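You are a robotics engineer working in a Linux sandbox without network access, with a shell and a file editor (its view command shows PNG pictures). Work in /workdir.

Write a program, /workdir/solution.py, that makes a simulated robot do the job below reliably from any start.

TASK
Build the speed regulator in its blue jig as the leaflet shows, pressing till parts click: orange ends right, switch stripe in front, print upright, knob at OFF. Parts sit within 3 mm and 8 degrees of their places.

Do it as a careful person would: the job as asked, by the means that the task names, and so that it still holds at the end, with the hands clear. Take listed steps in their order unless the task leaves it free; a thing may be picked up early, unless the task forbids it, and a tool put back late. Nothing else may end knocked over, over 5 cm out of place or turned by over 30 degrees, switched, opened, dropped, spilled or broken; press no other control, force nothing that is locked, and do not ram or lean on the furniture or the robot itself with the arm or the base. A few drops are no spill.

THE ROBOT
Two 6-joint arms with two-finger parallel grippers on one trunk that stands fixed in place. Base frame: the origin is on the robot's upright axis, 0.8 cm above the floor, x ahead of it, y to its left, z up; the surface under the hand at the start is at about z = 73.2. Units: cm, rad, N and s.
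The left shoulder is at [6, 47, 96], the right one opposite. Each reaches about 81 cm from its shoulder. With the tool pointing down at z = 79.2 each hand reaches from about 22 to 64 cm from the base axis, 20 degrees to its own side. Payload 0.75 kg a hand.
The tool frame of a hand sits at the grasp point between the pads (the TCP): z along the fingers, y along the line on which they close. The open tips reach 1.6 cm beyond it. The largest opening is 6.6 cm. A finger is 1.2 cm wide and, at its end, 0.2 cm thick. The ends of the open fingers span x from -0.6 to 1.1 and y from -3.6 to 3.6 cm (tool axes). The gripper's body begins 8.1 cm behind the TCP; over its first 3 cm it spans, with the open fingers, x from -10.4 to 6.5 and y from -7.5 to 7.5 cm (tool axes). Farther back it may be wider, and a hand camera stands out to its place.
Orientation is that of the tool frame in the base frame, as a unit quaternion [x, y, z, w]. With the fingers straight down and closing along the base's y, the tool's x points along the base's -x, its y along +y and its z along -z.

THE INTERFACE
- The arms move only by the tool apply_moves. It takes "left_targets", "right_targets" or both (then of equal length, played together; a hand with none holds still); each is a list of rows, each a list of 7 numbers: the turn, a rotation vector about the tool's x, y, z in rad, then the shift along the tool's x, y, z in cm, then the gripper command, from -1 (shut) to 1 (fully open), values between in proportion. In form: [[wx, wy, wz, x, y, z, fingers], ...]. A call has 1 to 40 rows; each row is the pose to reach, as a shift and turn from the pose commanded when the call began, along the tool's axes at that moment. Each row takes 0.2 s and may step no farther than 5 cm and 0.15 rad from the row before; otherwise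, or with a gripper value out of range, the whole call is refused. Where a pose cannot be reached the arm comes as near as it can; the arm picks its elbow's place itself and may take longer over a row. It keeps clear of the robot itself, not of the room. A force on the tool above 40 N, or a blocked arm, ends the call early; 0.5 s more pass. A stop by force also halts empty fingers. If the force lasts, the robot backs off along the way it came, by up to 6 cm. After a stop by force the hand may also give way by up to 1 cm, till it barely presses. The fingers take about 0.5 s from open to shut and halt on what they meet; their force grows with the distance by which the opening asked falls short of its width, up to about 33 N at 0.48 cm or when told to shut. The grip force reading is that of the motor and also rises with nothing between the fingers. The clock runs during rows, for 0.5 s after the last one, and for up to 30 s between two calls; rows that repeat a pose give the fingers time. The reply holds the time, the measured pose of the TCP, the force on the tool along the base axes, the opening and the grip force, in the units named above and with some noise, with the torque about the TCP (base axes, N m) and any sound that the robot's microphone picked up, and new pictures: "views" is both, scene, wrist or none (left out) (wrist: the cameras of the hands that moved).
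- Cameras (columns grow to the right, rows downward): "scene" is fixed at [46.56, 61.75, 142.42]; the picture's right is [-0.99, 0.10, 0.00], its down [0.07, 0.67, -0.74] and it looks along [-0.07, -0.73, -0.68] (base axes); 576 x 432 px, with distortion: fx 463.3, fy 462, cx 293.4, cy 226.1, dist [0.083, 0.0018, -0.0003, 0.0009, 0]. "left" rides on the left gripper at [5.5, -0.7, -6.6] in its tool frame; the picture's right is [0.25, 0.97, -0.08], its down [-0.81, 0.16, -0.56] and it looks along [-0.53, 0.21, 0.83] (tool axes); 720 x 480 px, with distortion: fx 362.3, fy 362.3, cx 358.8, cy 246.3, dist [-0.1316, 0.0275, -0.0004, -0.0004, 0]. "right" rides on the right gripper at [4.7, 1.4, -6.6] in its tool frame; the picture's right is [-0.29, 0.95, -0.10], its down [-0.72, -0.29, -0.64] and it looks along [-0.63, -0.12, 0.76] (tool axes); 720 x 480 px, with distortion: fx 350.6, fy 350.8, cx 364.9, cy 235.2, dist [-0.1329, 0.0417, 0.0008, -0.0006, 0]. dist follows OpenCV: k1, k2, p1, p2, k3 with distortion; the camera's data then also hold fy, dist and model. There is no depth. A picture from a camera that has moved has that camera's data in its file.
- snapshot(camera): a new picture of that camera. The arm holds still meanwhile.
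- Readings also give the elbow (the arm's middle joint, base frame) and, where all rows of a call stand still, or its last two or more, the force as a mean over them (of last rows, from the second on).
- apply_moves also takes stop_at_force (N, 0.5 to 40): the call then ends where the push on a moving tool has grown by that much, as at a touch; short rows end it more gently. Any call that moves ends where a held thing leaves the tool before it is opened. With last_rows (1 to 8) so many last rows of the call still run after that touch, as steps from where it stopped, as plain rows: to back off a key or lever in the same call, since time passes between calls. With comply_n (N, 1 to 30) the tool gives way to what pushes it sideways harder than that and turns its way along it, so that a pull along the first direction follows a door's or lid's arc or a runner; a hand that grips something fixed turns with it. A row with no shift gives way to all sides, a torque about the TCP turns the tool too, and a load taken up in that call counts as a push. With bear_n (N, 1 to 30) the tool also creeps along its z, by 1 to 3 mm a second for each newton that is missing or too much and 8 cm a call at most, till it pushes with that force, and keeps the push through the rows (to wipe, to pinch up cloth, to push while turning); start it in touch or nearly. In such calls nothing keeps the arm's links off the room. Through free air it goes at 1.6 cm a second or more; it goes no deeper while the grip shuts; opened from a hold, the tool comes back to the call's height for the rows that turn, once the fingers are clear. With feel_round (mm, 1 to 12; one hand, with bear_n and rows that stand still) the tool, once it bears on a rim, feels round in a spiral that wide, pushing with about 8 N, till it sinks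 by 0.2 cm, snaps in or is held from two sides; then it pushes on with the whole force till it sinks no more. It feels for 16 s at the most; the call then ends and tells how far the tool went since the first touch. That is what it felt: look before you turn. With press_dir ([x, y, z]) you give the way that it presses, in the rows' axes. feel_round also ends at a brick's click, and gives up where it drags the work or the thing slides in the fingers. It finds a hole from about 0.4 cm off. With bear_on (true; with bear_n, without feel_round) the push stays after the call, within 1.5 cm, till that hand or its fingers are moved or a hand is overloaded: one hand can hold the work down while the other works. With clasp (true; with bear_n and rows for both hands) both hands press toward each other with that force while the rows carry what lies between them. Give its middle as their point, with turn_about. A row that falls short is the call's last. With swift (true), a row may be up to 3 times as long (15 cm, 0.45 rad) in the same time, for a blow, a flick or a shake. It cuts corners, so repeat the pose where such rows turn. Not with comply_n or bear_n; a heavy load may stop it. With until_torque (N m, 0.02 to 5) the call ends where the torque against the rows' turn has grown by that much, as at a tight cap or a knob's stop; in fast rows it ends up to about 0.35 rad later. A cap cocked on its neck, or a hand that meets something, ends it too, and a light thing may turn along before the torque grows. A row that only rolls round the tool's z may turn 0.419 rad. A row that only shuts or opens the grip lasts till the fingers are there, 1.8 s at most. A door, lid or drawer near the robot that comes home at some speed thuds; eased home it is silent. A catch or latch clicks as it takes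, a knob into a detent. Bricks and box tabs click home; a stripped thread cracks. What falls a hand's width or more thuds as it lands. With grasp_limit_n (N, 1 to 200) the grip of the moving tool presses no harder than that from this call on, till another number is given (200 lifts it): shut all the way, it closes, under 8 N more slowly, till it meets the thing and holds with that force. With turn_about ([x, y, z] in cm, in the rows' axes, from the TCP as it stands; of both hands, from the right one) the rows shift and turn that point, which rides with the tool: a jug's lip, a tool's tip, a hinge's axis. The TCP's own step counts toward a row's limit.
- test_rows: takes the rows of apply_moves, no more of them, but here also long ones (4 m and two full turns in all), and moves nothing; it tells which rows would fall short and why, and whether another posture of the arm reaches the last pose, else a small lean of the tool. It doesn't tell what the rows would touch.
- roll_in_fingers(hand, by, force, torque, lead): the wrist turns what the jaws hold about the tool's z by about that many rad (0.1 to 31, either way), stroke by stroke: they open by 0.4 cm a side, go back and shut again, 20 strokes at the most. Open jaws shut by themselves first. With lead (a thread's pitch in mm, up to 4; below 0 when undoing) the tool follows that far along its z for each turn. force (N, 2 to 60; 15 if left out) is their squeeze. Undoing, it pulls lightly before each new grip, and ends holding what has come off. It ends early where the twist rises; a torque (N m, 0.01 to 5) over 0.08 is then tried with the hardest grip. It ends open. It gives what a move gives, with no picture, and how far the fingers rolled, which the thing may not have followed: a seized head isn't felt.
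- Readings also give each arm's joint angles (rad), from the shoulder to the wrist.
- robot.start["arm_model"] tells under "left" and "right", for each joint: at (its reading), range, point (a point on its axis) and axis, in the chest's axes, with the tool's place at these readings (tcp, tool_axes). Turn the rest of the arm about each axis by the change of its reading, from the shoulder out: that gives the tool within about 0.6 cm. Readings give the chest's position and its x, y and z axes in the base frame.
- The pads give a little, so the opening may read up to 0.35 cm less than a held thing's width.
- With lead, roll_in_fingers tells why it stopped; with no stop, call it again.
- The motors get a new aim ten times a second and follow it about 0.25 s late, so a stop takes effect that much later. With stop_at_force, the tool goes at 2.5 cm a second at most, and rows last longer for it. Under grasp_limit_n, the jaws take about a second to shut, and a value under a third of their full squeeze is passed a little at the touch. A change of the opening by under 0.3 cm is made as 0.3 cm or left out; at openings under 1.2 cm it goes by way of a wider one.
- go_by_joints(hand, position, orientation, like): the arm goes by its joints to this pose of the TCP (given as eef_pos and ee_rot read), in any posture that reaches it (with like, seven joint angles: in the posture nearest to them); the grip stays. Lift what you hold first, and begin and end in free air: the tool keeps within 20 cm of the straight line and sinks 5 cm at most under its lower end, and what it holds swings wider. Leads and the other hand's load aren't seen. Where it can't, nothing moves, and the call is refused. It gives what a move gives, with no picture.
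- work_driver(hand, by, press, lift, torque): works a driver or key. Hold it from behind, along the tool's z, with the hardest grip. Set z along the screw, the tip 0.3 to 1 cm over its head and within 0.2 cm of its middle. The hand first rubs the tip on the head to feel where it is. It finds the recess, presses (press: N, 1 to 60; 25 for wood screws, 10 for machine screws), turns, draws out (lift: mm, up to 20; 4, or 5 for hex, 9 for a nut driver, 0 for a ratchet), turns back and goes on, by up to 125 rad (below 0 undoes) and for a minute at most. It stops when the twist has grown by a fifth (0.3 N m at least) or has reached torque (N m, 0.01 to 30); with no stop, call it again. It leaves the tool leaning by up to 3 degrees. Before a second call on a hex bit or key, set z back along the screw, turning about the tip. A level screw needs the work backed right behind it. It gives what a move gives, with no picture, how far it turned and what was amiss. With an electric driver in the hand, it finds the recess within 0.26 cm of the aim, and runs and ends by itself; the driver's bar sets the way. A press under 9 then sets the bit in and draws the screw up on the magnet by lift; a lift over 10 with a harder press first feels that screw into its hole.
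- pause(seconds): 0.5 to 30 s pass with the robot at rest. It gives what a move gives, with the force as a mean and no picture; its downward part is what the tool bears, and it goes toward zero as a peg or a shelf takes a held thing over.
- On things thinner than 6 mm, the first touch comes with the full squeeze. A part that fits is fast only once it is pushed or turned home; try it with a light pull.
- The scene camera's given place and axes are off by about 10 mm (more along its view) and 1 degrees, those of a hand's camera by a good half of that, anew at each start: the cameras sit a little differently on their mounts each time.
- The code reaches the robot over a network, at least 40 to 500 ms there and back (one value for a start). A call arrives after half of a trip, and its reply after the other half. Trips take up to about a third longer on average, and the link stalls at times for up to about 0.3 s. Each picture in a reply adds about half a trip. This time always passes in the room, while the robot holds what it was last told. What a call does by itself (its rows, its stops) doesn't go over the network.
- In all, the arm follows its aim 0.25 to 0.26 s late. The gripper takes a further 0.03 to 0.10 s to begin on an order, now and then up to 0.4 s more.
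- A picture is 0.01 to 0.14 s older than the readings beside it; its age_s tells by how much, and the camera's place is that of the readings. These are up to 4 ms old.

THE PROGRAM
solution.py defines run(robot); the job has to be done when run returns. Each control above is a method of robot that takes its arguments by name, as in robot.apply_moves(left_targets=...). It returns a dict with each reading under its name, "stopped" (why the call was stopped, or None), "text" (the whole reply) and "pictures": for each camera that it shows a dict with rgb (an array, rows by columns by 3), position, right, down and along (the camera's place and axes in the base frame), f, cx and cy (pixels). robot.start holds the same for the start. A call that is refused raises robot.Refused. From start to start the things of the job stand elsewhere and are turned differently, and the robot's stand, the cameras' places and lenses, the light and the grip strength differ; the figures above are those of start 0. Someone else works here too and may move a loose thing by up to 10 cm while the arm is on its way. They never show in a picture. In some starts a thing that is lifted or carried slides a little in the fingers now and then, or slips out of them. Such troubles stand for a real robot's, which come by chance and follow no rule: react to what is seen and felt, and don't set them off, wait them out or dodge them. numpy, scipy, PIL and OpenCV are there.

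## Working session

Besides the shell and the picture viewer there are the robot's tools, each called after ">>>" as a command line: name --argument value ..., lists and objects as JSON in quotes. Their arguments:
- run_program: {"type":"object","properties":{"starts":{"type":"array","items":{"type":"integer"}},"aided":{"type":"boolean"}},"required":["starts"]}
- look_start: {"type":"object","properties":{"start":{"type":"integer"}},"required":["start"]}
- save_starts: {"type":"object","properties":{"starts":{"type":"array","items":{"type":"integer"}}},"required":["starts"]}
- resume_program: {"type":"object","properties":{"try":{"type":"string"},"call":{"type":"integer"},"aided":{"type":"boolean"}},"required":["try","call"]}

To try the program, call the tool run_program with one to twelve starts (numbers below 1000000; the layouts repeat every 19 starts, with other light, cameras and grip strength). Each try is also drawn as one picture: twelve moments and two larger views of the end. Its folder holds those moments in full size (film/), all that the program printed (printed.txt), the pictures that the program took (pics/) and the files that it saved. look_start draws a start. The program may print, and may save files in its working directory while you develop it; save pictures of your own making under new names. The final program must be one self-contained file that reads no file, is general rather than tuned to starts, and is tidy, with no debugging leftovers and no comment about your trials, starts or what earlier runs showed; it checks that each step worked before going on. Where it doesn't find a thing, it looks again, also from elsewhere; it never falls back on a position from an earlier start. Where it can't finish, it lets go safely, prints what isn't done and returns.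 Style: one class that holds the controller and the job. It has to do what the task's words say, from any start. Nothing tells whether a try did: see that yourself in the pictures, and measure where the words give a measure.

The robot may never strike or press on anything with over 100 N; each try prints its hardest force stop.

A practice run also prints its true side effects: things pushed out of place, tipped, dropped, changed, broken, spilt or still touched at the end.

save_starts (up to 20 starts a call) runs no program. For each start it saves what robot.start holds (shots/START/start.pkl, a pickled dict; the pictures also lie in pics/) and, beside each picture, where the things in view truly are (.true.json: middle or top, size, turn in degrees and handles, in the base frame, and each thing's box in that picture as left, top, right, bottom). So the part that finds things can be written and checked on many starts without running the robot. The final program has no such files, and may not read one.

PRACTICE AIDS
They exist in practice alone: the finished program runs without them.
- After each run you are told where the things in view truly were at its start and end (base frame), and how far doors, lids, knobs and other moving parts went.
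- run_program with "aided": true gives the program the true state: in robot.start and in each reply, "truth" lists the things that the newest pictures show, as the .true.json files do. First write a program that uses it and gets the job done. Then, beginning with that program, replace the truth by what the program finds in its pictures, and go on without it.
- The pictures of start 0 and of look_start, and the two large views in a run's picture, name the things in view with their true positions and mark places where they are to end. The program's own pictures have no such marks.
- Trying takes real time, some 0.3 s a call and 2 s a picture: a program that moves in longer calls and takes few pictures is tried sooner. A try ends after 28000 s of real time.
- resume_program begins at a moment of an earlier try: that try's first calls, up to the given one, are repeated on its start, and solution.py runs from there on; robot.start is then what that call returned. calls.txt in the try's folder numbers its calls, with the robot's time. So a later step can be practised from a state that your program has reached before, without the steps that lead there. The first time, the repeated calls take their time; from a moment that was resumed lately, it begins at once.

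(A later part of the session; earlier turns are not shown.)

```bash
cd /workdir && sed -n 420,900p solution.py
```

```text
    back = (total[e] - marks) / length[e]
    za, zb = ahead[a[e], 2], ahead[b[e], 2]
    back = back * zb / (back * zb + (1 - back) * za)
    span = form.corners[b[e]] - form.corners[a[e]]
    points = form.corners[b[e]] - back[:, None] * span
    sheer = unit(np.cross(points - eye, span))
    across = unit((sheer @ T[:3, :3].T)[:, :2])
    rays = rays_to(carry(T, points))
    bodies = [(form, T), *others]
    probes = np.array([-0.3, 0.3, -1.3, 1.3, -4.0, 4.0]) / f
    owner, face = cast((rays + probes[:, None, None] * across).reshape(-1, 2), bodies)
    tones = shades(view, owner, face, bodies).reshape(6, -1, 3)
    owner, face = owner.reshape(6, -1), face.reshape(6, -1)
    step = (tones[1] + 2 * tones[3] - tones[0] - 2 * tones[2]) / 3
    own = (owner[:2] == 0) & ((face[:2] == left[e]) | (face[:2] == right[e]))
    wide = (face[0] == face[4]) & (face[1] == face[5])
    vague = own.all(0) & wide & (norm(step) < 0.15)
    grazed = ((owner[4] > 0) & (owner[4] != owner[0])) | ((owner[5] > 0) & (owner[5] != owner[1]))
    keep = own.any(0) & ~grazed & (vague | (norm(step) >= 0.15)) & in_picture(view, rays)
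    step[vague] = (0.2, 0, 0)
    shadow = SHADOW * (np.float32(owner[2] < 0) - (owner[3] < 0))
    corner = normals[left[e]] + normals[right[e]]
    out = np.where(rim[e, None], sheer * np.sign((sheer * corner).sum(1))[:, None], unit(corner))
    points = points + form.rounding[e, None] * (out - corner)
    return Record(points=points[keep], across=across[keep], step=step[keep], vague=vague[keep],
                  shadow=shadow[keep], edge=e[keep], wide=((owner[4] != owner[5]) | wide)[keep], spacing=spacing)


def likeness(seen, line):
    """How well colour steps that are seen agree with those expected along an outline, from 0 to 1."""
    step, shadow = np.repeat(line.step[:, None], seen.shape[1], 1), line.shadow[:, None]
    step[..., 0] += np.clip(seen[..., 0] - step[..., 0], np.minimum(shadow, 0), np.maximum(shadow, 0))
    along = (seen * unit(step)).sum(-1)
    along = np.where(line.vague[:, None], np.abs(along), np.maximum(along, 0))
    return (along / (norm(seen) + 0.02)) ** 3 * np.minimum(along / (0.4 * np.maximum(norm(step), 0.2)), 1)


def edge_offsets(view, line, rays, reach):
    """For each outline point: how far (px) the best matching edge lies across it, and how good it is."""
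    pitch = 0.5 if reach <= 4 else 1.0 if reach <= 10 else 2.0
    half = int(reach / pitch) + 3
    t = np.arange(-half, half + 1) * pitch
    along = line.across[:, ::-1] * (1, -1)
    grid = (t[:, None, None] * line.across[:, None, None]
            + np.array([-1.2, 0, 1.2])[:, None] * along[:, None, None])
    rgb = colours_at(view, rays[:, None, None] + grid / view.f[0], pitch).mean(2)
    tones = tone(rgb)
    wide = np.pad(tones, ((0, 0), (1, 1), (0, 0)), "edge")
    quality = likeness(wide[:, 6:] - wide[:, :-6], line)[:, 1:-1]
    slope = norm(rgb[:, 4:] - rgb[:, :-4])
    before, here, after = slope[:, :-2], slope[:, 1:-1], slope[:, 2:]
    quality = quality * ((here >= before) & (here > after))
    t = t[3:-3]
    best = (quality * np.sqrt(here) * np.exp(-(t / reach) ** 2)).argmax(1)
    i = np.arange(len(rays)), best
    nudge = 0.5 * (after[i] - before[i]) / np.maximum(2 * here[i] - before[i] - after[i], 1e-6)
    return t[best] + np.clip(nudge, -0.5, 0.5) * pitch, quality[i]


def edge_errors(view, line, T, targets):
    """Distances (px) of outline points from their edges, and their change with a motion of the shape."""
    ahead = carry(T, line.points)
    rays = rays_to(ahead)
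    pull = np.column_stack([line.across, -(line.across * rays).sum(1)]) * view.f[0] / ahead[:, 2:]
    pull = pull @ T[:3, :3]
    return ((rays - targets) * line.across).sum(1) * view.f[0], np.hstack([np.cross(line.points, pull), pull])


def refine(view, form, T, prior, others=(), reaches=(8, 5, 3, 2, 2), anchor=None):
    """Fits a shape's pose in the camera to the picture's edges, starting from T.

    prior is the information matrix of the belief that the pose is anchor (T if left out).
    The result holds the pose, the picture's own information and the share of edges found."""
    anchor = T if anchor is None else anchor
    fit = Record(T=T, info=np.zeros((6, 6)), push=np.zeros(6), score=0.0, length=0.0)
    line = drawn = None
    for reach in reaches:
        if line is None or np.abs(rays_to(carry(T, line.points)) - drawn).max() * view.f[0] > 1.5:
            line = outline(view, form, T, others, most=900 if reach <= 4 else 400)
            drawn = rays_to(carry(T, line.points))
        if len(line.points) < 8:
            return Record(T=T, info=np.zeros((6, 6)), push=np.zeros(6), score=0.0, length=0.0)
        rays = rays_to(carry(T, line.points))
        offsets, quality = edge_offsets(view, line, rays, reach)
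        targets = rays + offsets[:, None] * line.across / view.f[0]
        trust = quality / (0.25 + 0.06 * np.bincount(line.edge)[line.edge]) * np.where(line.vague, 0.15, 1)
        for width in np.maximum(reach * np.array([0.8, 0.5, 0.3, 0.25]), 0.9):
            errors, J = edge_errors(view, line, T, targets)
            weights = trust / (1 + (errors / width) ** 2) ** 2 / width ** 2
            fit.info, fit.push = J.T @ (weights[:, None] * J), J.T @ (weights * errors)
            change = -np.linalg.solve(fit.info + prior, fit.push + prior @ to_six(inv(anchor) @ T))
            T = T @ to_pose(change)
            fit.push = fit.push + fit.info @ change
        found = np.minimum(quality * 1.5, 1) * np.exp(-(errors / 1.5) ** 2)
        fit.T, fit.length = T, len(found) * line.spacing
        fit.score = float(np.average(found, weights=np.minimum(norm(line.step), 0.6)))
    return fit


def evidence(fit, radius):
    """What a fit tells, given the pictures' own faults: errors root @ motion + bias of unit spread.

    Depth comes from the apparent size alone, so it is the least sure, and the more so for small things."""
    ray = np.append(np.zeros(3), inv(fit.T)[:3, 3]) * (0.002 + 0.025 / radius)
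    floor = np.linalg.inv(certainty(0.02 / radius, 0.012)) + np.outer(ray, ray)
    blunt = np.linalg.inv(np.eye(6) + fit.info @ floor / 2) / 2
    values, vectors = np.linalg.eigh(blunt @ fit.info)
    values = np.sqrt(np.maximum(values, 1e-6))
    return values[:, None] * vectors.T, vectors.T @ blunt @ fit.push / values


def shifts(view, form, T, reach, others=(), count=2):
    """The best few placements of a shape within reach (px) of T in the picture, as (score, pose)."""
    line = outline(view, form, T, others, most=160)
    if len(line.points) < 8:
        return []
    extent = np.ptp(rays_to(carry(T, line.points)), axis=0).max() * view.f[0]
    pitch = 1.0 if extent < 40 and reach < 15 else 2.0 if extent < 130 and reach < 50 else 4.0
    ticks = np.arange(-int(reach / pitch), int(reach / pitch) + 1) * pitch / view.f[0]
    moves = np.stack(np.meshgrid(ticks, ticks), -1).reshape(-1, 2)
    rays = rays_to(carry(T, line.points))[:, None] + moves
    side = line.across[:, None] * (0.5 + pitch) / view.f[0]
    seen = tone(colours_at(view, rays + side, pitch / 2)) - tone(colours_at(view, rays - side, pitch / 2))
    scores = np.average(likeness(seen, line), axis=0,
                        weights=np.minimum(norm(line.step), 0.6) * (0.3 + line.wide))
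    table = scores.reshape(len(ticks), -1)
    peaks = np.flatnonzero(table == cv2.dilate(table, np.ones((5, 5))))
    depth = carry(T, line.points)[:, 2].mean()
    return [(scores[k], slide(*moves[k] * depth) @ T) for k in peaks[np.argsort(-scores[peaks])[:count]]]


# ---------------------------------------------------------------- arm geometry

JOINTS = [0, 1, 3, 4, 5, 6]             # the readings list a seventh joint that is fixed
LINK_MASSES = np.array([0.0, 0.79, 0.32, 0.41, 0.12, 0.6])
STIFFNESS = np.array([160, 265, 380, 50, 100, 50.0])            # N m / rad
FRICTION = np.array([2.5, 6.8, 7.5, 3.5, 4.5, 4.0]) / 1000      # rad
LOAD_FRICTION = np.array([0, 1.8, 0, 0, 0, 0]) / 1000           # rad / N m
DROOP = np.array([0, 2.2, 1.0, 0, 8.0, 0]) / 1000               # rad / N m


def arm_geometry(start, hand):
    model = start["arm_model"][hand]
    points = np.array(model["point"]) + (0, 0, round(start["chest position"][2], 1))
    low, high = np.array(model["range"])[JOINTS].T
    return Record(shoulder=points[1], side=np.sign(model["axis"][0][2]), low=low, high=high,
                  upper=np.hypot(30, 6), crook=np.arctan2(6, 30), fore=30.0,
                  hand=norm(np.subtract(model["tcp"], model["point"][5])))


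def forward(geo, q):
    """The tool's pose, and a point on and the direction of each joint's axis."""
    s = geo.side
    links = (geo.shoulder, (0, 0, 0), (0, 0, geo.upper), (geo.fore, 0, 0), (0, 0, 0), (0, 0, 0))
    turns = (s * q[0], q[1] + geo.crook, q[2] - geo.crook - np.pi / 2, s * q[3], q[4], s * q[5])
    R, at = np.eye(3), np.zeros(3)
    points, axes = np.zeros((6, 3)), np.zeros((6, 3))
    for j, (k, sign) in enumerate(((2, s), (1, 1), (1, 1), (0, s), (1, 1), (0, s))):
        points[j] = at = at + R @ links[j]
        axes[j] = sign * R[:, k]
        u, v, c, d = (k + 1) % 3, (k + 2) % 3, np.cos(turns[j]), np.sin(turns[j])
        R[:, u], R[:, v] = c * R[:, u] + d * R[:, v], c * R[:, v] - d * R[:, u]
    T = np.eye(4)
    T[:3] = np.column_stack([-R[:, 2], R[:, 1], R[:, 0], at + geo.hand * R[:, 0]])
    return T, points, axes


def backward(geo, T):
    """Joint angles for one tool pose or a stack of them (elbow up, wrist bent down)."""
    s = geo.side
    x, y, z = (T[..., :3, k] for k in range(3))
    wrist = T[..., :3, 3] - geo.hand * z - geo.shoulder
    d = np.clip(norm(wrist), 5, geo.upper + geo.fore)
    heading = np.arctan2(wrist[..., 1], wrist[..., 0])
    slant = np.arctan2(norm(wrist[..., :2]), wrist[..., 2])
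    upper = slant - np.arccos(np.clip((geo.upper ** 2 + d * d - geo.fore ** 2) / (2 * geo.upper * d), -1, 1))
    fore = slant + np.arccos(np.clip((geo.fore ** 2 + d * d - geo.upper ** 2) / (2 * geo.fore * d), -1, 1))
    e1 = np.stack([np.sin(fore) * np.cos(heading), np.sin(fore) * np.sin(heading), np.cos(fore)], -1)
    e2 = np.stack([-np.sin(heading), np.cos(heading), 0 * heading], -1)
    e3 = np.cross(e1, e2)
    return np.stack([s * heading, upper - geo.crook, fore - upper + geo.crook,
                     s * np.arctan2((z * e2).sum(-1), -(z * e3).sum(-1)),
                     np.arccos(np.clip((z * e1).sum(-1), -1, 1)),
                     s * np.arctan2((y * e1).sum(-1), -(x * e1).sum(-1))], -1)


def weight_torques(T, points, axes):
    """Torque (N m) that the arm's own weight puts on each joint."""
    centres = np.array([points[0], 0.33 * points[1] + 0.67 * points[2], 0.65 * points[2] + 0.35 * points[3],
                        0.17 * points[2] + 0.83 * points[3], *carry(T, [(0, 0, -15.3), (-1, 0, -9)])])
    moments = np.cumsum((LINK_MASSES[:, None] * centres)[::-1], 0)[::-1]
    moments -= np.cumsum(LINK_MASSES[::-1])[::-1, None] * points
    return -0.0981 * (axes[:, 0] * moments[:, 1] - axes[:, 1] * moments[:, 0])


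def read_joints(geo, reply, hand):
    """Joint angles, sharpened beyond their rounding by the readings of the tool and the elbow."""
    q = np.array(reply[hand + "_joint angles"])[JOINTS]
    T, points, axes = forward(geo, q)
    turn = Rotation.from_quat(reply[hand + "_ee_rot"]) * Rotation.from_matrix(T[:3, :3].T)
    elbow = np.cross(axes, points[2] - points).T * (1, 1, 0, 0, 0, 0)
    A = np.vstack([np.eye(6) / 1e-3, np.cross(axes, T[:3, 3] - points).T / 0.005, elbow / 0.012, axes.T / 7e-4])
    b = np.concatenate([np.zeros(6), (reply[hand + "_eef_pos"] - T[:3, 3]) / 0.005,
                        (reply[hand + "_elbow"] - points[2]) / 0.012, turn.as_rotvec() / 7e-4])
    return q + np.linalg.lstsq(A, b, rcond=None)[0]


def trailing(geo, q, way):
    """By how much each joint's aim has to lead it, from its weight and its friction, when it goes that way."""
    torques = weight_torques(*forward(geo, q))
    return way * (FRICTION + LOAD_FRICTION * np.abs(torques)) - DROOP * torques


def joint_room(geo, q):
    """The least distance (rad) of the joints from their stops and from a straight elbow or wrist."""
    low = np.maximum(geo.low, (-9, -9, 0.35, -2, 0.2, -9))
    high = np.minimum(geo.high, (9, 9, 2.6, 2, 2.1, 9))
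    return np.minimum(q - low, high - q).min(-1) - 0.02


def joint_steps(geo, start, end):
    """Joint angles up to end, in steps that a row may take."""
    for count in itertools.count(1):
        steps = [start + (end - start) * k / count for k in range(count + 1)]
        poses = [forward(geo, q)[0] for q in steps]
        changes = np.array([to_six(inv(a) @ b) for a, b in zip(poses, poses[1:])])
        if norm(changes[:, :3]).max() < 0.14 and norm(changes[:, 3:]).max() < 4.5:
            return steps[1:]


# ---------------------------------------------------------------- finding things in a picture

BENCH = np.stack(np.meshgrid(np.arange(22, 80, 0.3), np.arange(-56, 56, 0.3), [0.0]), -1)[:, :, 0]
AREA_WEIGHTS = np.float32([0.4, 1, 1])          # over whole faces, light and shade count less than across edges


def backdrop(view, rays, blur, known):
    """For a grid of rays: the tone against the table's, its square beyond what known things explain,
    and whether the blinds leave them free."""
    seen = (tone(colours_at(view, rays, blur)) - smooth_terms(np.clip(rays, -1.5, 1.5)) @ view.ground) * AREA_WEIGHTS
    bodies = [*view.blinds, *known]
    inside = in_picture(view, rays) & (norm(rays) < 1.7)
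    owner, face = cast(rays[inside], bodies)
    rest, free = seen.copy(), inside.copy()
    rest[inside] -= shades(view, owner, face, bodies) * AREA_WEIGHTS
    free[inside] = (owner < 0) | (owner >= len(view.blinds))
    return seen, np.square(rest).sum(-1), cv2.erode(np.float32(free), np.ones((3, 3)))


def stencil(view, form, T, rays, others=()):
    """How a shape should look along a grid of rays: its tones, where it is, and a rim round that."""
    bodies = [(form, T), *others]
    owner, face = cast(rays.reshape(-1, 2), bodies)
    own = np.float32(owner == 0).reshape(rays.shape[:2])
    tones = shades(view, owner, face, bodies).reshape(*own.shape, 3) * AREA_WEIGHTS
    return tones * own[..., None], own, cv2.dilate(own, np.ones((7, 7))) - own


def blur_for(pixels_apart):
    return 0.5 if pixels_apart < 1.6 else 1.0 if pixels_apart < 3.2 else 2.0


def spots(view, thing, level, known, count):
    """The likeliest places of a thing on the bench: its colours there and not round about."""
    points = BENCH + (0, 0, level + 1)
    seen, rest, free = backdrop(view, rays_to(carry(inv(view.camera), points)), 1.0, known)
    free *= unit(view.camera[:3, 3] - points)[..., 2] > 0.5
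    colours = np.unique(thing.form.colours, axis=0) if thing.name in ("board", "switch") else thing.form.colours[:1]
    off = np.min([np.square(seen - (tone(0.85 * c) - view.table) * AREA_WEIGHTS).sum(-1) for c in colours], 0)
    alike, clutter = np.maximum((rest - off) / (rest + off + 0.01), 0), np.clip(rest / 0.05 - 0.5, 0, 1)

    def total(values, size):
        return cv2.boxFilter(values * free, -1, (int(size / 0.6) * 2 + 1,) * 2, normalize=False)

    width, inner = np.sqrt(thing.size[0] * thing.size[1]), 2 * thing.radius + 1.5
    score = (total(alike, width) / (int(width / 0.6) * 2 + 1) ** 2
             - 0.7 * (total(clutter, inner + 4) - total(clutter, inner) + 10)
             / (total(1, inner + 4) - total(1, inner) + 10))
    peaks = np.flatnonzero((score == cv2.dilate(score, np.ones((int(width / 0.3) * 2 + 5,) * 2))) & (score > 0.05))
    return points.reshape(-1, 3)[peaks[np.argsort(-score.ravel()[peaks])[:count]]]


def resting(form, face, heading, place):
    """The pose of a shape that lies on that face, turned to heading, with its middle over place."""
    T = spin(z=heading) @ face
    corners = carry(T, form.corners)
    middle = carry(T, form.solids[0].corners.mean(0))
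    return slide(*(place - (middle[0], middle[1], corners[:, 2].min()))) @ T


def placements(view, thing, spot, poses, known):
    """Slides each of the poses (base frame) about over the spot; the best of each as (score, pose)."""
    pitch = max(thing.radius, 0.8 * thing.height) / 15
    ticks = np.arange(-31, 32) * pitch
    points = spot + np.stack(np.meshgrid(ticks, ticks, [0.0]), -1)[:, :, 0]
    eye = inv(view.camera)
    rays = rays_to(carry(eye, points))
    seen, rest, free = backdrop(view, rays, blur_for(pitch * view.f[0] / norm(carry(eye, spot))), known)
    layers = np.dstack([seen * free[..., None], (rest - np.square(seen).sum(-1)) * free])
    found = []
    for W in poses:
        tones, own, rim = stencil(view, thing.form, eye @ W, rays[8:-8, 8:-8])
        gain = (cv2.matchTemplate(layers, np.dstack([2 * tones, own]), cv2.TM_CCORR)
                - cv2.matchTemplate(free, np.square(tones).sum(-1), cv2.TM_CCORR))
        score = gain / (cv2.matchTemplate(rest * free, own + rim, cv2.TM_CCORR) + 0.1 * np.square(tones).sum() + 1e-3)
        i, j = np.unravel_index(score.argmax(), score.shape)
        found.append((score[i, j], slide((j - 8) * pitch, (i - 8) * pitch) @ W))
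    return found


def rays_over(view, form, T, count):
    """A grid of rays that covers a shape, and the blur that suits it."""
    seen = rays_to(carry(T, form.corners))
    low, high = np.clip(seen.min(0), -1.4, 1.3), np.clip(seen.max(0), -1.3, 1.4)
    pitch = np.sqrt(np.prod(high - low)) / count
    ticks = [np.arange(a - 3 * pitch, b + 3 * pitch, pitch) for a, b in zip(low, high)]
    return np.stack(np.meshgrid(*ticks), -1), blur_for(pitch * view.f[0])


def agreement(view, form, T, known):
    """The share of what is unexplained in and round a shape's outline that the shape explains,
    and the share of the shape that is in sight."""
    rays, blur = rays_over(view, form, T, 30)
    seen, rest, free = backdrop(view, rays, blur, known)
    whole = stencil(view, form, T, rays)[1].sum()
    tones, own, rim = stencil(view, form, T, rays, known)
    gain = ((rest - np.square(seen - tones).sum(-1)) * own * free).sum()
    return gain / ((rest * (own + rim) * free).sum() + 1e-3), (own * free).sum() / max(whole, 1)


def implied_table(view, form, T):
    """The table's tone that goes with the look of a shape, whose colours are known, at T."""
    rays, blur = rays_over(view, form, T, 30)
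    seen, _, free = backdrop(view, rays, blur, ())
    tones, own, _ = stencil(view, form, T, rays)
    return view.table + np.median((tones - seen)[own * free > 0], axis=0) / AREA_WEIGHTS


def best_turn(view, form, T, turns, known=()):
    """Of turns that leave the outline the same, the one whose markings match, and by how much it wins."""
    rays, blur = rays_over(view, form, T, 60)
    seen, _, free = backdrop(view, rays, blur, ())
    drawn = [stencil(view, form, T @ turn, rays, known) for turn in turns]
    inside = (cv2.erode(np.min([own for _, own, _ in drawn], 0), np.ones((3, 3))) * free) > 0
    if inside.sum() < 50:
        return turns[0], 0.0
    looks = np.array([cv2.GaussianBlur(tones, (0, 0), 0.7)[inside] for tones, _, _ in drawn]) / AREA_WEIGHTS
    errors = seen[inside] / AREA_WEIGHTS - looks
    errors = np.square(errors - np.median(errors, axis=(0, 1))).sum((1, 2))
    best = errors.argmin()
    apart = np.square(looks - looks[best]).sum((1, 2))
    rivals = apart >= 0.6 * apart.max()
    return turns[best], ((errors - errors[best]) / (apart + 0.5))[rivals].min()


def print_on_top(view, part, T, others):
    """Whether the top of a part at T bears print: from 1 (plainly) over 0 (can't tell) to -1 (plainly not)."""
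    ticks = np.linspace(-0.33, 0.33, 17)
    points = carry(T, np.stack(np.meshgrid(ticks, ticks, [1.0]), -1).reshape(-1, 3) * part.size)
    rays, middle = rays_to(points), points.mean(0)
    shown = in_picture(view, rays) & (cast(rays, [(part.form, T), *others])[0] == 0)
    if not shown.all() or norm(middle) > 19 or T[:3, 2] @ unit(middle) > -0.3:
        return 0.0
    green = np.log(colours_at(view, rays, 0.7)[:, 1] + 25).reshape(17, 17)
    ink = np.maximum((green - np.median(green)) * np.sign(part.form.colours[-1, 1] - part.form.colours[0, 1]), 0)
    contrast = np.abs(ink - cv2.GaussianBlur(ink, (7, 7), 2))[3:-3, 3:-3].mean()
    return np.clip(2 * np.log(contrast / 0.019 + 0.01), -1, 1)


def unmoved(view, earlier, form, T):
    """Whether the print and edges within a shape at T show where they did in an earlier picture."""
    rays = rays_over(view, form, T, 80)[0]
    rays = rays[cv2.erode(stencil(view, form, T, rays, view.blinds)[1], np.ones((5, 5))) > 0]
    around = np.array([(1, 0), (0, 1), (-1, 0), (0, -1)])

    def slopes(picture, move):
        brightness = tone(colours_at(picture, rays[:, None] + (move + around) / view.f, 0.7))[..., 0]
        return unit(np.clip(brightness[:, :2] - brightness[:, 2:], -0.3, 0.3).ravel())

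    moves = np.array(list(itertools.product(np.arange(-4.2, 4.3, 0.7), repeat=2)))
    alike = np.array([slopes(view, move) for move in moves]) @ slopes(earlier, 0)
    return alike.max() > 0.3 and norm(moves[alike.argmax()]) < 1.7


def perches(view, thing, spot, known):
    """Where a thing seen at a spot 1 cm over the table may rest: the spot as far over that, and whether askew."""
    ray = view.camera[:3, 3] - spot
    steps = spot + np.arange(7, -0.1, -0.2)[:, None] * ray / ray[2]
    met = steps[distances(steps, [(form, view.camera @ T) for form, T in known], -np.inf) < 0.25]
    racked = [(spot + RACK_HEIGHT * ray / ray[2], False)] if thing.racked else []
    return [(spot, False), *racked, *((point + ray / ray[2], True) for point in met[:1])]


def search(view, thing, level, known, faces):
    """Fits of a thing, lying on one of the faces, at its likeliest places in a picture."""
    eye, others, fits = inv(view.camera), [*view.blinds, *known], []
    slant, step = (0.4, np.pi / 8) if thing.small else (0.2, np.pi / 12)
    tilts = [spin(x * slant, y * slant) for x, y in ((0, 0), (1, 0), (-1, 0), (0, 1), (0, -1))]
    for spot in spots(view, thing, level, known, 3):
        found = []
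        for (perch, askew), (face, span) in itertools.product(perches(view, thing, spot, known), faces):
            poses = [resting(thing.form, tilt @ face, heading, perch - UP)
                     for heading in np.arange(0, span - 0.01, step) for tilt in (tilts if askew else tilts[:1])]
            placed = sorted(placements(view, thing, perch, poses, known), key=lambda f: -f[0])
            found += [(score, W, askew) for score, W in placed[:2 + askew]]
        for score, W, askew in found:
            if score > max(0.15, 0.75 * max(f[0] for f in found)):
                near = thing.radius * view.f[0] > 20 * norm(carry(eye, spot))
                fit = refine(view, thing.form, eye @ W, level_certainty(W, slant if askew else 0.05, 0.4, 2, 0.7),
                             others, (5, 3, 2, 2) if not near else (8, 5, 3, 2) if thing.small else (14, 8, 8, 5, 3, 2))
                fit.agreement, fit.shown = agreement(view, thing.form, fit.T, known)
                fit.view, fit.W = view, view.camera @ fit.T
                fit.merit = fit.score * max(fit.agreement, 0) * min(2 * fit.shown, 1) * (0.9 if askew else 1)
                fits.append(fit)
    return fits


def level_certainty(W, tilt, heading, place, height):
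    """Information matrix, in its own frame, of a pose W that is known thus along the base's axes."""
    A = np.kron(np.eye(2), W[:3, :3])
    return A.T @ certainty(np.array([tilt, tilt, heading]), np.array([place, place, height])) @ A


def find_fingers(view, opening, mount):
    """The fingers' pose in their hand's camera, which sits near mount."""
    form, told = fingers(opening), inv(mount)
    starts = sorted((s for z in np.arange(-1.5, 1.6, 0.3) for s in shifts(view, form, slide(z=z) @ told, 60, count=1)),
                    key=lambda s: -s[0])
    return max((refine(view, form, T, certainty(0.006, 0.4), reaches=(14, 8, 5, 3, 2), anchor=told)
                for _, T in starts[:2]), key=lambda fit: fit.score)


def paper_map(view):
    """The picture at a quarter of its size: 1 where it shows paper, -1 where it shows the bare table."""
    rays = rays_at(view, np.stack(np.meshgrid(*(np.arange(0, n, 4) for n in view.size)), -1))
    seen = tone(colours_at(view, rays, 2.0)) - smooth_terms(rays) @ view.ground
    paper = (seen[..., 0] > -0.25) & (np.abs(seen[..., 1] - 0.27) < 0.17) & (np.abs(seen[..., 2] - 0.1) < 0.22)
    return np.float32(paper) - (norm(seen * (1, 2, 2)) < 0.17)


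def leaflet_scores(view, places, level):
    """How well a picture bears out the leaflet at each (x, y, heading): paper on it, table next to it."""
    on = [(x, 0.5 * z, z) for x in np.linspace(-20.3, 20.3, 15) for z in (0.5, 2, 5, 10)]
    off = [(x, y, 0) for x in np.linspace(-20, 20, 15) for y in (-0.6, -2)]
    off += [(x, 0.5 * z, z) for x in (-24, -21.8, 21.8, 24) for z in (0.5, 2, 5)]
    x, y, z = np.array(on + off).T
    cos, sin = np.cos(places[:, 2:]), np.sin(places[:, 2:])
    points = np.stack([places[:, :1] + cos * x - sin * y, places[:, 1:2] + sin * x + cos * y, level + z + 0 * cos], -1)
    uv = np.float32(pixels(view, rays_to(carry(inv(view.camera), points))) / 4)
    return cv2.remap(view.paper, uv, None, cv2.INTER_LINEAR) @ np.repeat([1, -0.7], [len(on), len(off)])


def find_leaflet(views, level, near, reach):
    """The leaflet's x, y and heading within reach of near."""
    ticks = np.array(list(itertools.product(np.linspace(-1, 1, 17), repeat=3)))
    for share in (1, 0.15):
        places = near + ticks * reach * share
        scores = sum(leaflet_scores(view, places, level) for view in views) - norm(ticks)
        near = places[scores.argmax()]
    return near


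# ---------------------------------------------------------------- holds and clearances

def hand_points(opening, camera):
    """Points on the hand in the tool frame, and the room that each needs."""
    points = []
    for side, z in itertools.product(SIDES, (1.6, 1.25, 0.9, 0.5, 0, -0.6, -1.3, -2.1, -3)):
        a, b, c, d = np.array(finger_section(side, opening, z))
        points += [*np.linspace(a, d, 4), *np.linspace(b, c, 4)]
    bulk = [(x, side * (opening / 2 + y), -3.5) for x in (-1.8, 0, 1.8) for side in SIDES for y in (2.5, 4)]
    bulk += itertools.product(np.linspace(-10.4, 6.5, 8), np.linspace(-7.5, 7.5, 7), [-8.1])
    bulk += itertools.product((-11, 0, 7), (-7.5, 0, 7.5), [-14])
    bulk += [camera + step for step in itertools.product((-1, 1.5), (-1.5, 1.5), (-2, 0.5))]
    return np.array(points + bulk), np.repeat([0.0, 0.7], [len(points), len(bulk)])


def distances(points, obstacles, level):
    """How far points are from the table and from obstacles (shape, pose), up to 3 cm."""
    gap = np.minimum(points[..., 2] - level, 3.0)
    for form, W in obstacles:
```

```bash
cd /workdir && sed -n 900,1330p solution.py
```

```text
    for form, W in obstacles:
        local = carry(inv(W), points)
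        near = ((local > form.corners.min(0) - 3) & (local < form.corners.max(0) + 3)).all(-1)
        beyond = np.float32(local[near]) @ np.float32(form.planes[:, :3].T) - np.float32(form.planes[:, 3])
        gap[near] = np.minimum(gap[near], np.maximum.reduceat(beyond, form.face_at[:-1], axis=1).min(1))
    return gap


def carry_all(poses, points):
    return np.swapaxes(poses[..., :3, :3] @ points.T + poses[..., :3, 3:], -1, -2)


def body_clear(poses, level):
    """Whether, at these tool poses, the gripper's body keeps off the table and the foot of the robot's stand."""
    ends = carry_all(poses, np.array([(-10.4, 0, -8.1), (5, 0, -7.5)]))
    off_table = ends[..., 0, 2] - 7.5 * np.abs(poses[..., 2, 1]) > level + 0.75
    return off_table & ((ends[..., 0] > 22.7) | (ends[..., 2] > 85)).all(-1) & (poses[..., 0, 3] > 26.5)


def holds(part, W, easings=((0, 0),)):
    """The ways to take a part that lies at W: the tool's pose in the part's frame before and after gripping.

    Each easing is a tilt of the closing line, with which the hand reaches farther and the part rights itself
    between the pads, and a lift of the fingertips over what lies next to the part."""
    found, slope = [], max(0.45, 0.01 + min(abs(W[2, :3] @ hold.axis) for hold in part.grips))
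    for hold, (tilt, lift), side in itertools.product(part.grips, easings, SIDES):
        across, middle = side * W[:3, :3] @ hold.axis, carry(W, hold.middle)
        if abs(across[2]) > slope:
            continue
        down = unit(across * across[2] - UP)
        depth = (hold.middle[2] - hold.floor if upright(W) else middle[2] - lowest(part, W) - 0.15) - abs(tilt)
        tilted = slide(*middle) @ pose(np.cross(across, down) * tilt) @ slide(*-middle)
        for lean in np.radians(np.arange(-52, 53, 4)):
            along = pose(across * lean)[:3, :3] @ down
            below = min(0.5, depth - 0.5 * abs(np.sin(lean))) - lift
            tip = middle + 0.4 * along + (below - 0.4 * np.cos(lean)) * down
            T = np.eye(4)
            T[:3, :3] = np.column_stack([np.cross(across, along), across, along])
            T[:3, 3] = tip - T[:3, :3] @ TIP
            found.append(Record(before=inv(W) @ tilted @ T, T=inv(W) @ T, width=hold.width,
                                cost=hold.cost + 15 * abs(tilt) + 8 * lift))
    return found


def levelled(W, limit=0.06):
    """W with one of its axes set upright, if that takes a turn of less than limit."""
    axis = W[:3, np.abs(W[2, :3]).argmax()]
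    turn = np.cross(axis * np.sign(axis[2]), UP)
    angle = np.arcsin(norm(turn))
    return slide(*W[:3, 3]) @ pose(unit(turn) * angle * (angle < limit)) @ slide(*-W[:3, 3]) @ W


def upright(W):
    return W[2, 2] > 0.8


def as_laid(part, W):
    """The part as it lies at W, set down at the origin with its x, or if toppled its foot, toward +x."""
    heading = yaw_of(W) if upright(W) else np.arctan2(-W[1, 2], -W[0, 2])
    return resting(part.form, W, -heading, np.zeros(3))


def lowest(part, W):
    return carry(W, part.form.corners)[:, 2].min()


# ---------------------------------------------------------------- the controller and the job

OPEN = 6.6
TAKING_GAP, LEAVING_GAP = 1.4, 0.9      # how much wider than a part the fingers open on the table and at a seat
TIGHT_GAP = 0.5                         # the same for a part that lies close to something
SUNK = 0.29                             # a part higher than this above its seat stands on a rim
RIGHTING = 1.4                          # the hand can turn a part by this much from table to table
TABLE_HEIGHT = 73.8                     # a first guess; the cameras measure it
PAD = slide(*TIP) @ slide(z=-0.4)       # where the fingers bear on a part, in the tool frame
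PRESS_REACH = np.array([0, 0.06, 0, 0, 0, 0])       # how far a full press aims beyond the joints' angles
RUN_UP = np.array([4, 4, 9, 5, 5, 4]) / 1000        # the least turn that takes up a joint's slack
EASINGS = [(0, 0), (-0.12, 0), (0.12, 0), (-0.24, 0), (0.24, 0), (0, 0.25), (0, 0.5)]     # see holds
FEELING = [(0, 0)] * 3 + [(0, 0.12), (0, -0.12), (0.12, 0), (-0.12, 0)]      # where a part is offered to its seat
# Things in the order in which they are looked for, with the least merit of a find.
LEAST_MERIT = {"jig": 0.3, "cover": 0.36, "backplate": 0.33, "board": 0.15, "red capacitor": 0.38,
               "yellow capacitor": 0.38, "blue capacitor": 0.4, "switch": 0.24, "knob": 0.3}
FIELD = np.array(list(itertools.product(np.arange(27, 73, 2), np.arange(-48, 49, 2), [1.0])))


class RegulatorBuilder:
    """Keeps a map of the bench and of the arms' errors, moves the arms and builds the regulator."""

    def __init__(self, robot):
        self.robot = robot
        self.x, self.sigma, self.covariance = np.zeros(0), np.zeros(0), np.zeros((0, 0))
        self.sightings = []
        self.table = self.frame(None, slide(z=TABLE_HEIGHT), (0, 0, 0, 0, 0, 1.5))
        self.arms = [self.new_arm(hand) for hand in ("left", "right")]
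        self.things = {k.name: Record(**vars(k), frame=None, state="lost", clicked=False, sure=False, prints=[],
                                      last_seen=(45, 0), false_finds=[]) for k in (JIG, *PARTS)}
        self.jig, *self.parts = self.things.values()
        self.leaflet, self.racks, self.table_tones, self.work = None, [], [tone(TABLE)], None

    def new_arm(self, hand):
        start = self.robot.start
        geo = arm_geometry(start, hand)
        q = read_joints(geo, start, hand)
        mount = inv(forward(geo, q)[0]) @ as_view(start["pictures"][hand]).given
        return Record(name=hand, geo=geo, q=q, aim=q.copy(), way=np.zeros(6), opening=OPEN,
                      width=start[hand + "_grip_width"], told_mount=mount, mount=mount, held=None, parked=False,
                      force=np.zeros(3), setbacks=[],
                      base=self.frame(None, slide(*geo.shoulder), (0.004,) * 3 + (0.2,) * 3),
                      offsets=self.unknowns([0.04] * 6), sag=self.unknowns([0, 0.001, 0.002, 0.01, 0.01, 0.01]),
                      flange=self.unknowns([0.008] * 3 + [0.1] * 3))

    # ------------------------------------------------------------ the map: one fit over all sightings

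    def unknowns(self, sigma):
        """Adds unknowns, zero for now with these standard deviations, and tells where they stand."""
        sigma = np.maximum(sigma, 1e-5)
        at = len(self.x) + np.arange(len(sigma))
        self.x, self.sigma = np.append(self.x, 0 * sigma), np.append(self.sigma, sigma)
        self.covariance = np.pad(self.covariance, (0, len(sigma)))
        self.covariance[at, at] = sigma ** 2
        return at

    def frame(self, parent, nominal, sigma):
        """An uncertain pose in its parent frame, or without a parent in the base frame."""
        return Record(parent=parent, nominal=nominal, at=self.unknowns(sigma))

    def chain(self, frame):
        """A frame's pose, the unknowns that it rests on, and the motion that each of them gives it."""
        T, at, motions = self.chain(frame.parent) if frame.parent else (np.eye(4), frame.at[:0], np.zeros((6, 0)))
        x = self.x[frame.at]
        T = T @ frame.nominal @ slide(*x[3:])
        return T @ spin(*x[:3]), np.concatenate([at, frame.at]), np.hstack([motions, adjoint(T)])

    def tool_chain(self, arm, q, torques):
        B, at, motions = self.chain(arm.base)
        B = B @ slide(*-arm.geo.shoulder)
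        T, points, axes = forward(arm.geo, q + self.x[arm.offsets] + self.x[arm.sag] * torques)
        joints = adjoint(B) @ np.vstack([axes.T, np.cross(points, axes).T])
        return (B @ T @ to_pose(self.x[arm.flange]), np.concatenate([at, arm.offsets, arm.sag, arm.flange]),
                np.hstack([motions, joints, joints * torques, adjoint(B @ T)]))

    def camera_chain(self, shot):
        T, at, motions = self.tool_chain(shot.arm, shot.q, shot.torques)
        return (T @ to_pose(self.x[shot.at]) @ shot.arm.mount, np.concatenate([at, shot.at]),
                np.hstack([motions, adjoint(T)]))

    def seen_from(self, shot, frame, camera=None):
        """A frame's pose in a shot's camera, with its unknowns and their motions in that frame."""
        T, at, motions = self.chain(frame)
        C, camera_at, camera_motions = camera or self.camera_chain(shot)
        return inv(C) @ T, np.concatenate([at, camera_at]), adjoint(inv(T)) @ np.hstack([motions, -camera_motions])

    def where(self, thing):
        return self.tool(thing.holder) @ thing.in_hand if thing.state == "held" else self.chain(thing.frame)[0]

    def tool(self, arm):
        """Where the fingers truly are."""
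        return self.tool_chain(arm, arm.q, weight_torques(*forward(arm.geo, arm.q)))[0]

    def level(self):
        return self.chain(self.table)[0][2, 3]

    def joints_for(self, arm, T):
        """Joint readings at which the fingers are truly at T (one pose or a stack)."""
        B = self.chain(arm.base)[0] @ slide(*-arm.geo.shoulder)
        q = backward(arm.geo, inv(B) @ T @ inv(to_pose(self.x[arm.flange]))) - self.x[arm.offsets]
        return q - self.x[arm.sag] * weight_torques(*forward(arm.geo, q)) if q.ndim == 1 else q

    def note(self, shot, thing, fit):
        root, bias = evidence(fit, thing.radius)
        self.sightings.append(Record(shot=shot, frame=thing.frame, back=inv(fit.T), root=root, bias=bias, misfit=0.0))

    def solve(self, rounds=2, doubt=1.0):
        """Gauss-Newton steps on all unknowns; with doubt 1 a sighting far off counts for next to nothing."""
        for _ in range(rounds):
            H, slope, cameras = np.diag(self.sigma ** -2.0), self.x / self.sigma ** 2, {}
            for s in self.sightings:
                if id(s.shot) not in cameras:
                    cameras[id(s.shot)] = self.camera_chain(s.shot)
                T, at, motions = self.seen_from(s.shot, s.frame, cameras[id(s.shot)])
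                errors, J = s.root @ to_six(s.back @ T) + s.bias, s.root @ motions
                s.misfit = errors @ errors
                weight = (1 + s.misfit / 20) ** -doubt
                H[np.ix_(at, at)] += weight * J.T @ J
                slope[at] += weight * J.T @ errors
            scale = np.outer(self.sigma, self.sigma)
            self.covariance = np.linalg.inv(H * scale) * scale
            self.x = self.x - self.covariance @ slope

    # ------------------------------------------------------------ moving

    def listen(self, reply):
        """Notes whether the part in work has been heard to click home or to come out again."""
        heard = str(reply.get("heard"))
        if self.work and self.work.clicks:
            self.work.clicked = "snap" in heard or "click" in heard or (self.work.clicked and "pop" not in heard)
        return reply

    def send(self, arm, aims, opening=None):
        """Plays joint aims as rows; False if the robot ended the move early."""
        arm.opening = arm.opening if opening is None else min(opening, OPEN)
        for first in range(0, len(aims), 40):
            batch = aims[first:first + 40]
            origin = inv(forward(arm.geo, arm.aim)[0])
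            rows = [[*map(float, to_six(origin @ forward(arm.geo, q)[0])), float(2 * arm.opening / OPEN - 1)]
                    for q in batch]
            reply = self.listen(self.robot.apply_moves(**{arm.name + "_targets": rows}))
            arm.q, arm.aim = read_joints(arm.geo, reply, arm.name), batch[-1]
            arm.width, arm.force = reply[arm.name + "_grip_width"], np.array(reply[arm.name + "_force"])
            if reply["stopped"] or "out of reach" in reply["text"]:
                arm.aim = arm.q.copy()
                return False
        return True

    def follow(self, arm, path, opening=None, trust=1.0):
        """Goes along joint angles, aiming ahead of each joint by as much as it trails.

        Where the arm ends tells anew what it has been told; trust is how much that counts."""
        aims, turned = [arm.aim], arm.q
        for q in path:
            moved = np.abs(q - turned) > 0.001
            arm.way, turned = np.where(moved, np.sign(q - turned), arm.way), np.where(moved, q, turned)
            aims += joint_steps(arm.geo, aims[-1], q + trailing(arm.geo, q, arm.way))
        done = self.send(arm, aims[1:] + aims[-1:], opening)
        if done:
            arm.aim = arm.aim + trust * (arm.q + trailing(arm.geo, arm.q, arm.way) - arm.aim)
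        return done

    def line(self, arm, start, goal, step=3.0):
        """Joint angles that take the tool straight from the joint angles start to the pose goal."""
        end = self.joints_for(arm, goal)
        a, b = forward(arm.geo, start)[0][:3, 3], forward(arm.geo, end)[0][:3, 3]
        count = int(max(norm(b - a) / step, np.abs(end - start).max() / 0.11)) + 1
        path = []
        for t in np.arange(1, count) / count:
            q = start + t * (end - start)
            T = forward(arm.geo, q)[0]
            T[:3, 3] = a + t * (b - a)
            straight = backward(arm.geo, T)
            path.append(straight if joint_room(arm.geo, straight) > 0 and np.abs(straight - q).max() < 1 else q)
        return path + [end]

    def obstacles(self, but=None):
        things = [(t.form, self.where(t)) for t in self.things.values() if t is not but and t.frame]
        return things + self.racks + self.leaflets()

    def leaflets(self):
        if self.leaflet is None:
            return []
        x, y, heading = self.leaflet
        return [(LEAFLET, slide(x, y, self.level()) @ spin(z=heading))]

    def clearance(self, arm, poses, opening, but=None, load=None):
        """For each tool pose, the room that is left round the hand and the load's points."""
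        points, room = hand_points(opening, arm.mount[:3, 3])
        if load is not None:
            points, room = np.vstack([points, load]), np.append(room, np.zeros(len(load)))
        return (distances(carry_all(poses, points), self.obstacles(but), self.level()) - room).min(-1)

    def load_points(self, arm):
        """Points over the box of what the hand holds, in the tool frame."""
        if not arm.held:
            return np.zeros((0, 3))
        low, high = arm.held.form.corners.min(0), arm.held.form.corners.max(0)
        ticks = [np.linspace(a, b, int(b - a) + 2) for a, b in zip(low, high)]
        return carry(arm.held.in_hand, list(itertools.product(*ticks)))

    def travel(self, arm, goal, opening=None):
        """Goes up, over whatever is in the way and down to goal, with the other hand out of the way."""
        for other in self.arms:
            if other is not arm:
                self.park(other)
        arm.parked = False
        return self.cross(arm, goal, opening)

    def cross(self, arm, goal, opening):
        here, load = self.tool(arm), self.load_points(arm)
        lowest = [carry(T, [TIP, *load])[:, 2].min() - self.level() for T in (here, goal)]
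        routes = []
        for inward, height in itertools.product((0, 6, 12), (3.5, 5, 6.5, 8, 11, 15)):
            up, over = (slide(z=max(height - low, 0)) @ T for low, T in zip(lowest, (here, goal)))
            stops = [slide(x=-inward) @ T for T in (up, over) if inward and T[0, 3] > 45] + [over]
            rise = self.line(arm, arm.q, up, 1.5)
            across = rise[-1:]
            for T in stops:
                across += self.line(arm, across[-1], T, 2.5)
            dense = np.linspace(across[:-1], across[1:], 3, endpoint=False).reshape(-1, 6)
            poses = np.array([self.tool_chain(arm, q, 0)[0] for q in dense])
            room = self.clearance(arm, poses, arm.width if arm.held else OPEN, arm.held, load).min()
            routes.append((room, rise + across + self.line(arm, across[-1], goal, 1.5)))
            if room > 1.4:
                break
        return self.follow(arm, max(routes, key=lambda route: route[0])[1], opening)

    def station(self, arm, x, y, height, lean=0.0, heading=0.0):
        """A tool pose over the arm's own side of the bench."""
        side = np.sign(arm.geo.shoulder[1])
        return slide(x, side * y, self.level() + height) @ spin(z=side * heading) @ spin(y=np.pi - lean)

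    def park(self, arm):
        if not arm.parked:
            arm.parked = self.cross(arm, self.station(arm, 30, 42, 24), OPEN)

    def descend(self, arm, goal, point, tolerance, opening=None):
        """Comes down to goal, every joint from one side, till the tool's point is within tolerance sideways.

        False if something is in the way."""
        end, top = self.joints_for(arm, goal), self.joints_for(arm, slide(z=1.2) @ goal)
        top = end - np.sign(end - top) * np.maximum(np.abs(end - top), RUN_UP)
        deeper = 0.0
        for attempt in range(8):
            trust = max(1 / (attempt + 1.6), 0.3)
            if not self.follow(arm, [top, top, *np.linspace(top, end, 5)], opening, trust) or self.work.clicked:
                return False
            miss = carry(self.tool(arm), point) - carry(goal, point)
            if attempt and miss[2] > 0.25 and miss[2] + deeper > 1:
                return False
            if norm(miss * (1, 1, 0.25)) < tolerance * (1 + attempt / 6) and miss[2] < 0.4:
                break
            deeper += trust * miss[2]
        return True

    def rise(self, arm, height):
        return self.follow(arm, self.line(arm, arm.q, slide(z=height) @ self.tool(arm), 0.6))

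    def nudge(self, arm, shift, step=0.25):
        """Carries the aim on by a short shift (base axes); against a stop the arm presses only lightly."""
        change = self.joints_for(arm, slide(*shift) @ self.tool(arm)) - arm.q
        count = int(norm(np.array(shift)) / step) + 1
        return self.send(arm, [arm.aim + change * min(k / count, 1) for k in range(1, count + 2)])

    def lower(self, arm, depth):
        """Sinks by depth in short stages, ending at the first one that the tool doesn't follow."""
        stages = int(depth / 0.5) + 1
        for stage in [depth / stages] * stages:
            before = carry(self.tool(arm), TIP)[2]
            if not self.nudge(arm, -stage * UP) or before - carry(self.tool(arm), TIP)[2] < 0.45 * stage:
                break

    def grip(self, arm, opening):
        return self.send(arm, [arm.aim] * 4, opening)

    def lead_for(self, arm, point, force):
        """How far beyond the joints their aims must lie for the tool's point to press with a force (base axes)."""
        T, _, motions = self.tool_chain(arm, arm.q, 0)
        joints = motions[:, 6:12].T
        return (np.cross(joints[:, :3], carry(T, point)) + joints[:, 3:]) @ force / 100 / STIFFNESS

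    def press(self, arm, point, most):
        """Presses straight down, ever harder, till something has clicked or the force reads most."""
        lead, force = self.lead_for(arm, point, -UP), 0.0
        while not self.work.clicked and norm(arm.force) < most and force < 1.6 * most:
            more = np.clip((most - norm(arm.force)) / 2, 3, 7)
            force += more
            if not self.send(arm, [arm.aim + lead * more * share for share in (0.5, 1, 1)]):
                break

    def relax(self, arm):
        """Takes the push off, leaving the arm where it is."""
        arm.way = arm.way * (PRESS_REACH == 0)
        self.send(arm, list(np.linspace(arm.aim, arm.q + trailing(arm.geo, arm.q, arm.way), 4)))

    # ------------------------------------------------------------ seeing

    def picture(self, arm):
        view = as_view(self.listen(self.robot.snapshot(camera=arm.name))["pictures"][arm.name])
        q = backward(arm.geo, view.given @ inv(arm.told_mount))
        view.shot = Record(arm=arm, q=q, torques=weight_torques(*forward(arm.geo, q)),
                           at=self.unknowns([0.0015] * 3 + [0.025] * 3))
        view.fingers, view.paper = fingers(arm.width), paper_map(view)
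        return self.refresh(view)

    def refresh(self, view):
        """Brings a view's camera up to date with the map."""
        view.camera = self.camera_chain(view.shot)[0]
        view.up, view.table = view.camera[2, :3], np.median(self.table_tones, axis=0)
        view.blinds = [(view.fingers, inv(view.shot.arm.mount))]
        view.blinds += [(form, inv(view.camera) @ W) for form, W in self.leaflets()]
        return view

    def bodies(self, view, but):
        """The known things that may show in a view, as (shape, pose in its camera)."""
        shown = []
        for thing in self.things.values():
            if thing is not but and thing.state != "lost":
                T = inv(view.camera) @ self.where(thing)
                if T[2, 3] > 1 and (np.abs(T[:2, 3]) - 2 * thing.radius < 0.6 * T[2, 3] * view.size / view.f).all():
                    shown.append((thing.form, T))
        return shown

    def track(self, view, thing):
        """Measures a thing where the map expects it: True if it is there, False if not, None if hidden."""
        T, at, motions = self.seen_from(self.refresh(view).shot, thing.frame)
        if T[2, 3] < 3:
            return None
        known = self.bodies(view, thing)
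        others = [*view.blinds, *known]
        line = outline(view, thing.form, T, others, most=150)
        if len(line.points) * line.spacing < (50 if thing.small else 150):
            return None
        spread = 4 * motions @ self.covariance[np.ix_(at, at)] @ motions.T + np.linalg.inv(certainty(0.01, 0.06))
        sway = edge_errors(view, line, T, 0)[1]
        reach = min(1.5 * np.sqrt(np.einsum("ni,ij,nj->n", sway, spread, sway).max()), 70)
        starts = [T] + ([S for _, S in shifts(view, thing.form, T, reach, others)] if reach > 6 else [])
        reaches = (14, 8, 5, 3, 2) if reach > 20 and not thing.small else (5, 3, 2, 2)
        fit = max((refine(view, thing.form, S, np.linalg.inv(spread), others, reaches, T) for S in starts),
                  key=lambda fit: fit.score * np.sqrt(fit.length))
        fit.agreement, fit.shown = agreement(view, thing.form, fit.T, known)
        thing.fit = fit
        if ((fit.score > 0.35 and fit.score * fit.agreement > 0.4 * LEAST_MERIT[thing.name] and fit.shown > 0.25)
                or (fit.score > (0.7 if thing.state == "loose" and fit.agreement < 0.5 else 0.5) and fit.length > 200)):
            self.note(view.shot, thing, fit)
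            if reach > 8:
                self.solve(2, 0.5)
            return True
        return False if fit.shown > 0.5 and fit.agreement < 0.3 else None

    def track_load(self, view):
        """Measures how the held part sits in the fingers; False if that is no longer known exactly.

        The picture tells little about a small part, so it is taken to sit as it was gripped till it moves."""
        arm, part = view.shot.arm, view.shot.arm.held
        if part.small and part.gripped:
            part.in_hand = part.gripped.in_hand
        T, to_pad = inv(arm.mount) @ part.in_hand, inv(part.in_hand) @ PAD
        if part.small and part.gripped and unmoved(view, part.gripped.view, part.form, T):
            return True
        rolling = np.diag([0, 0, 0.01 * (part.turns > 4), 0, 0, 0])
        steady, sliding = (np.linalg.inv(adjoint(to_pad) @ np.diag(np.square(sigma)) @ adjoint(to_pad).T + rolling)
                           for sigma in ((0.01, 0.015, 0.01, 0.05, 0.02, 0.04), (0.03, 0.2, 0.03, 0.25, 0.04, 0.3)))
        others = [*view.blinds, *self.bodies(view, part)]
```

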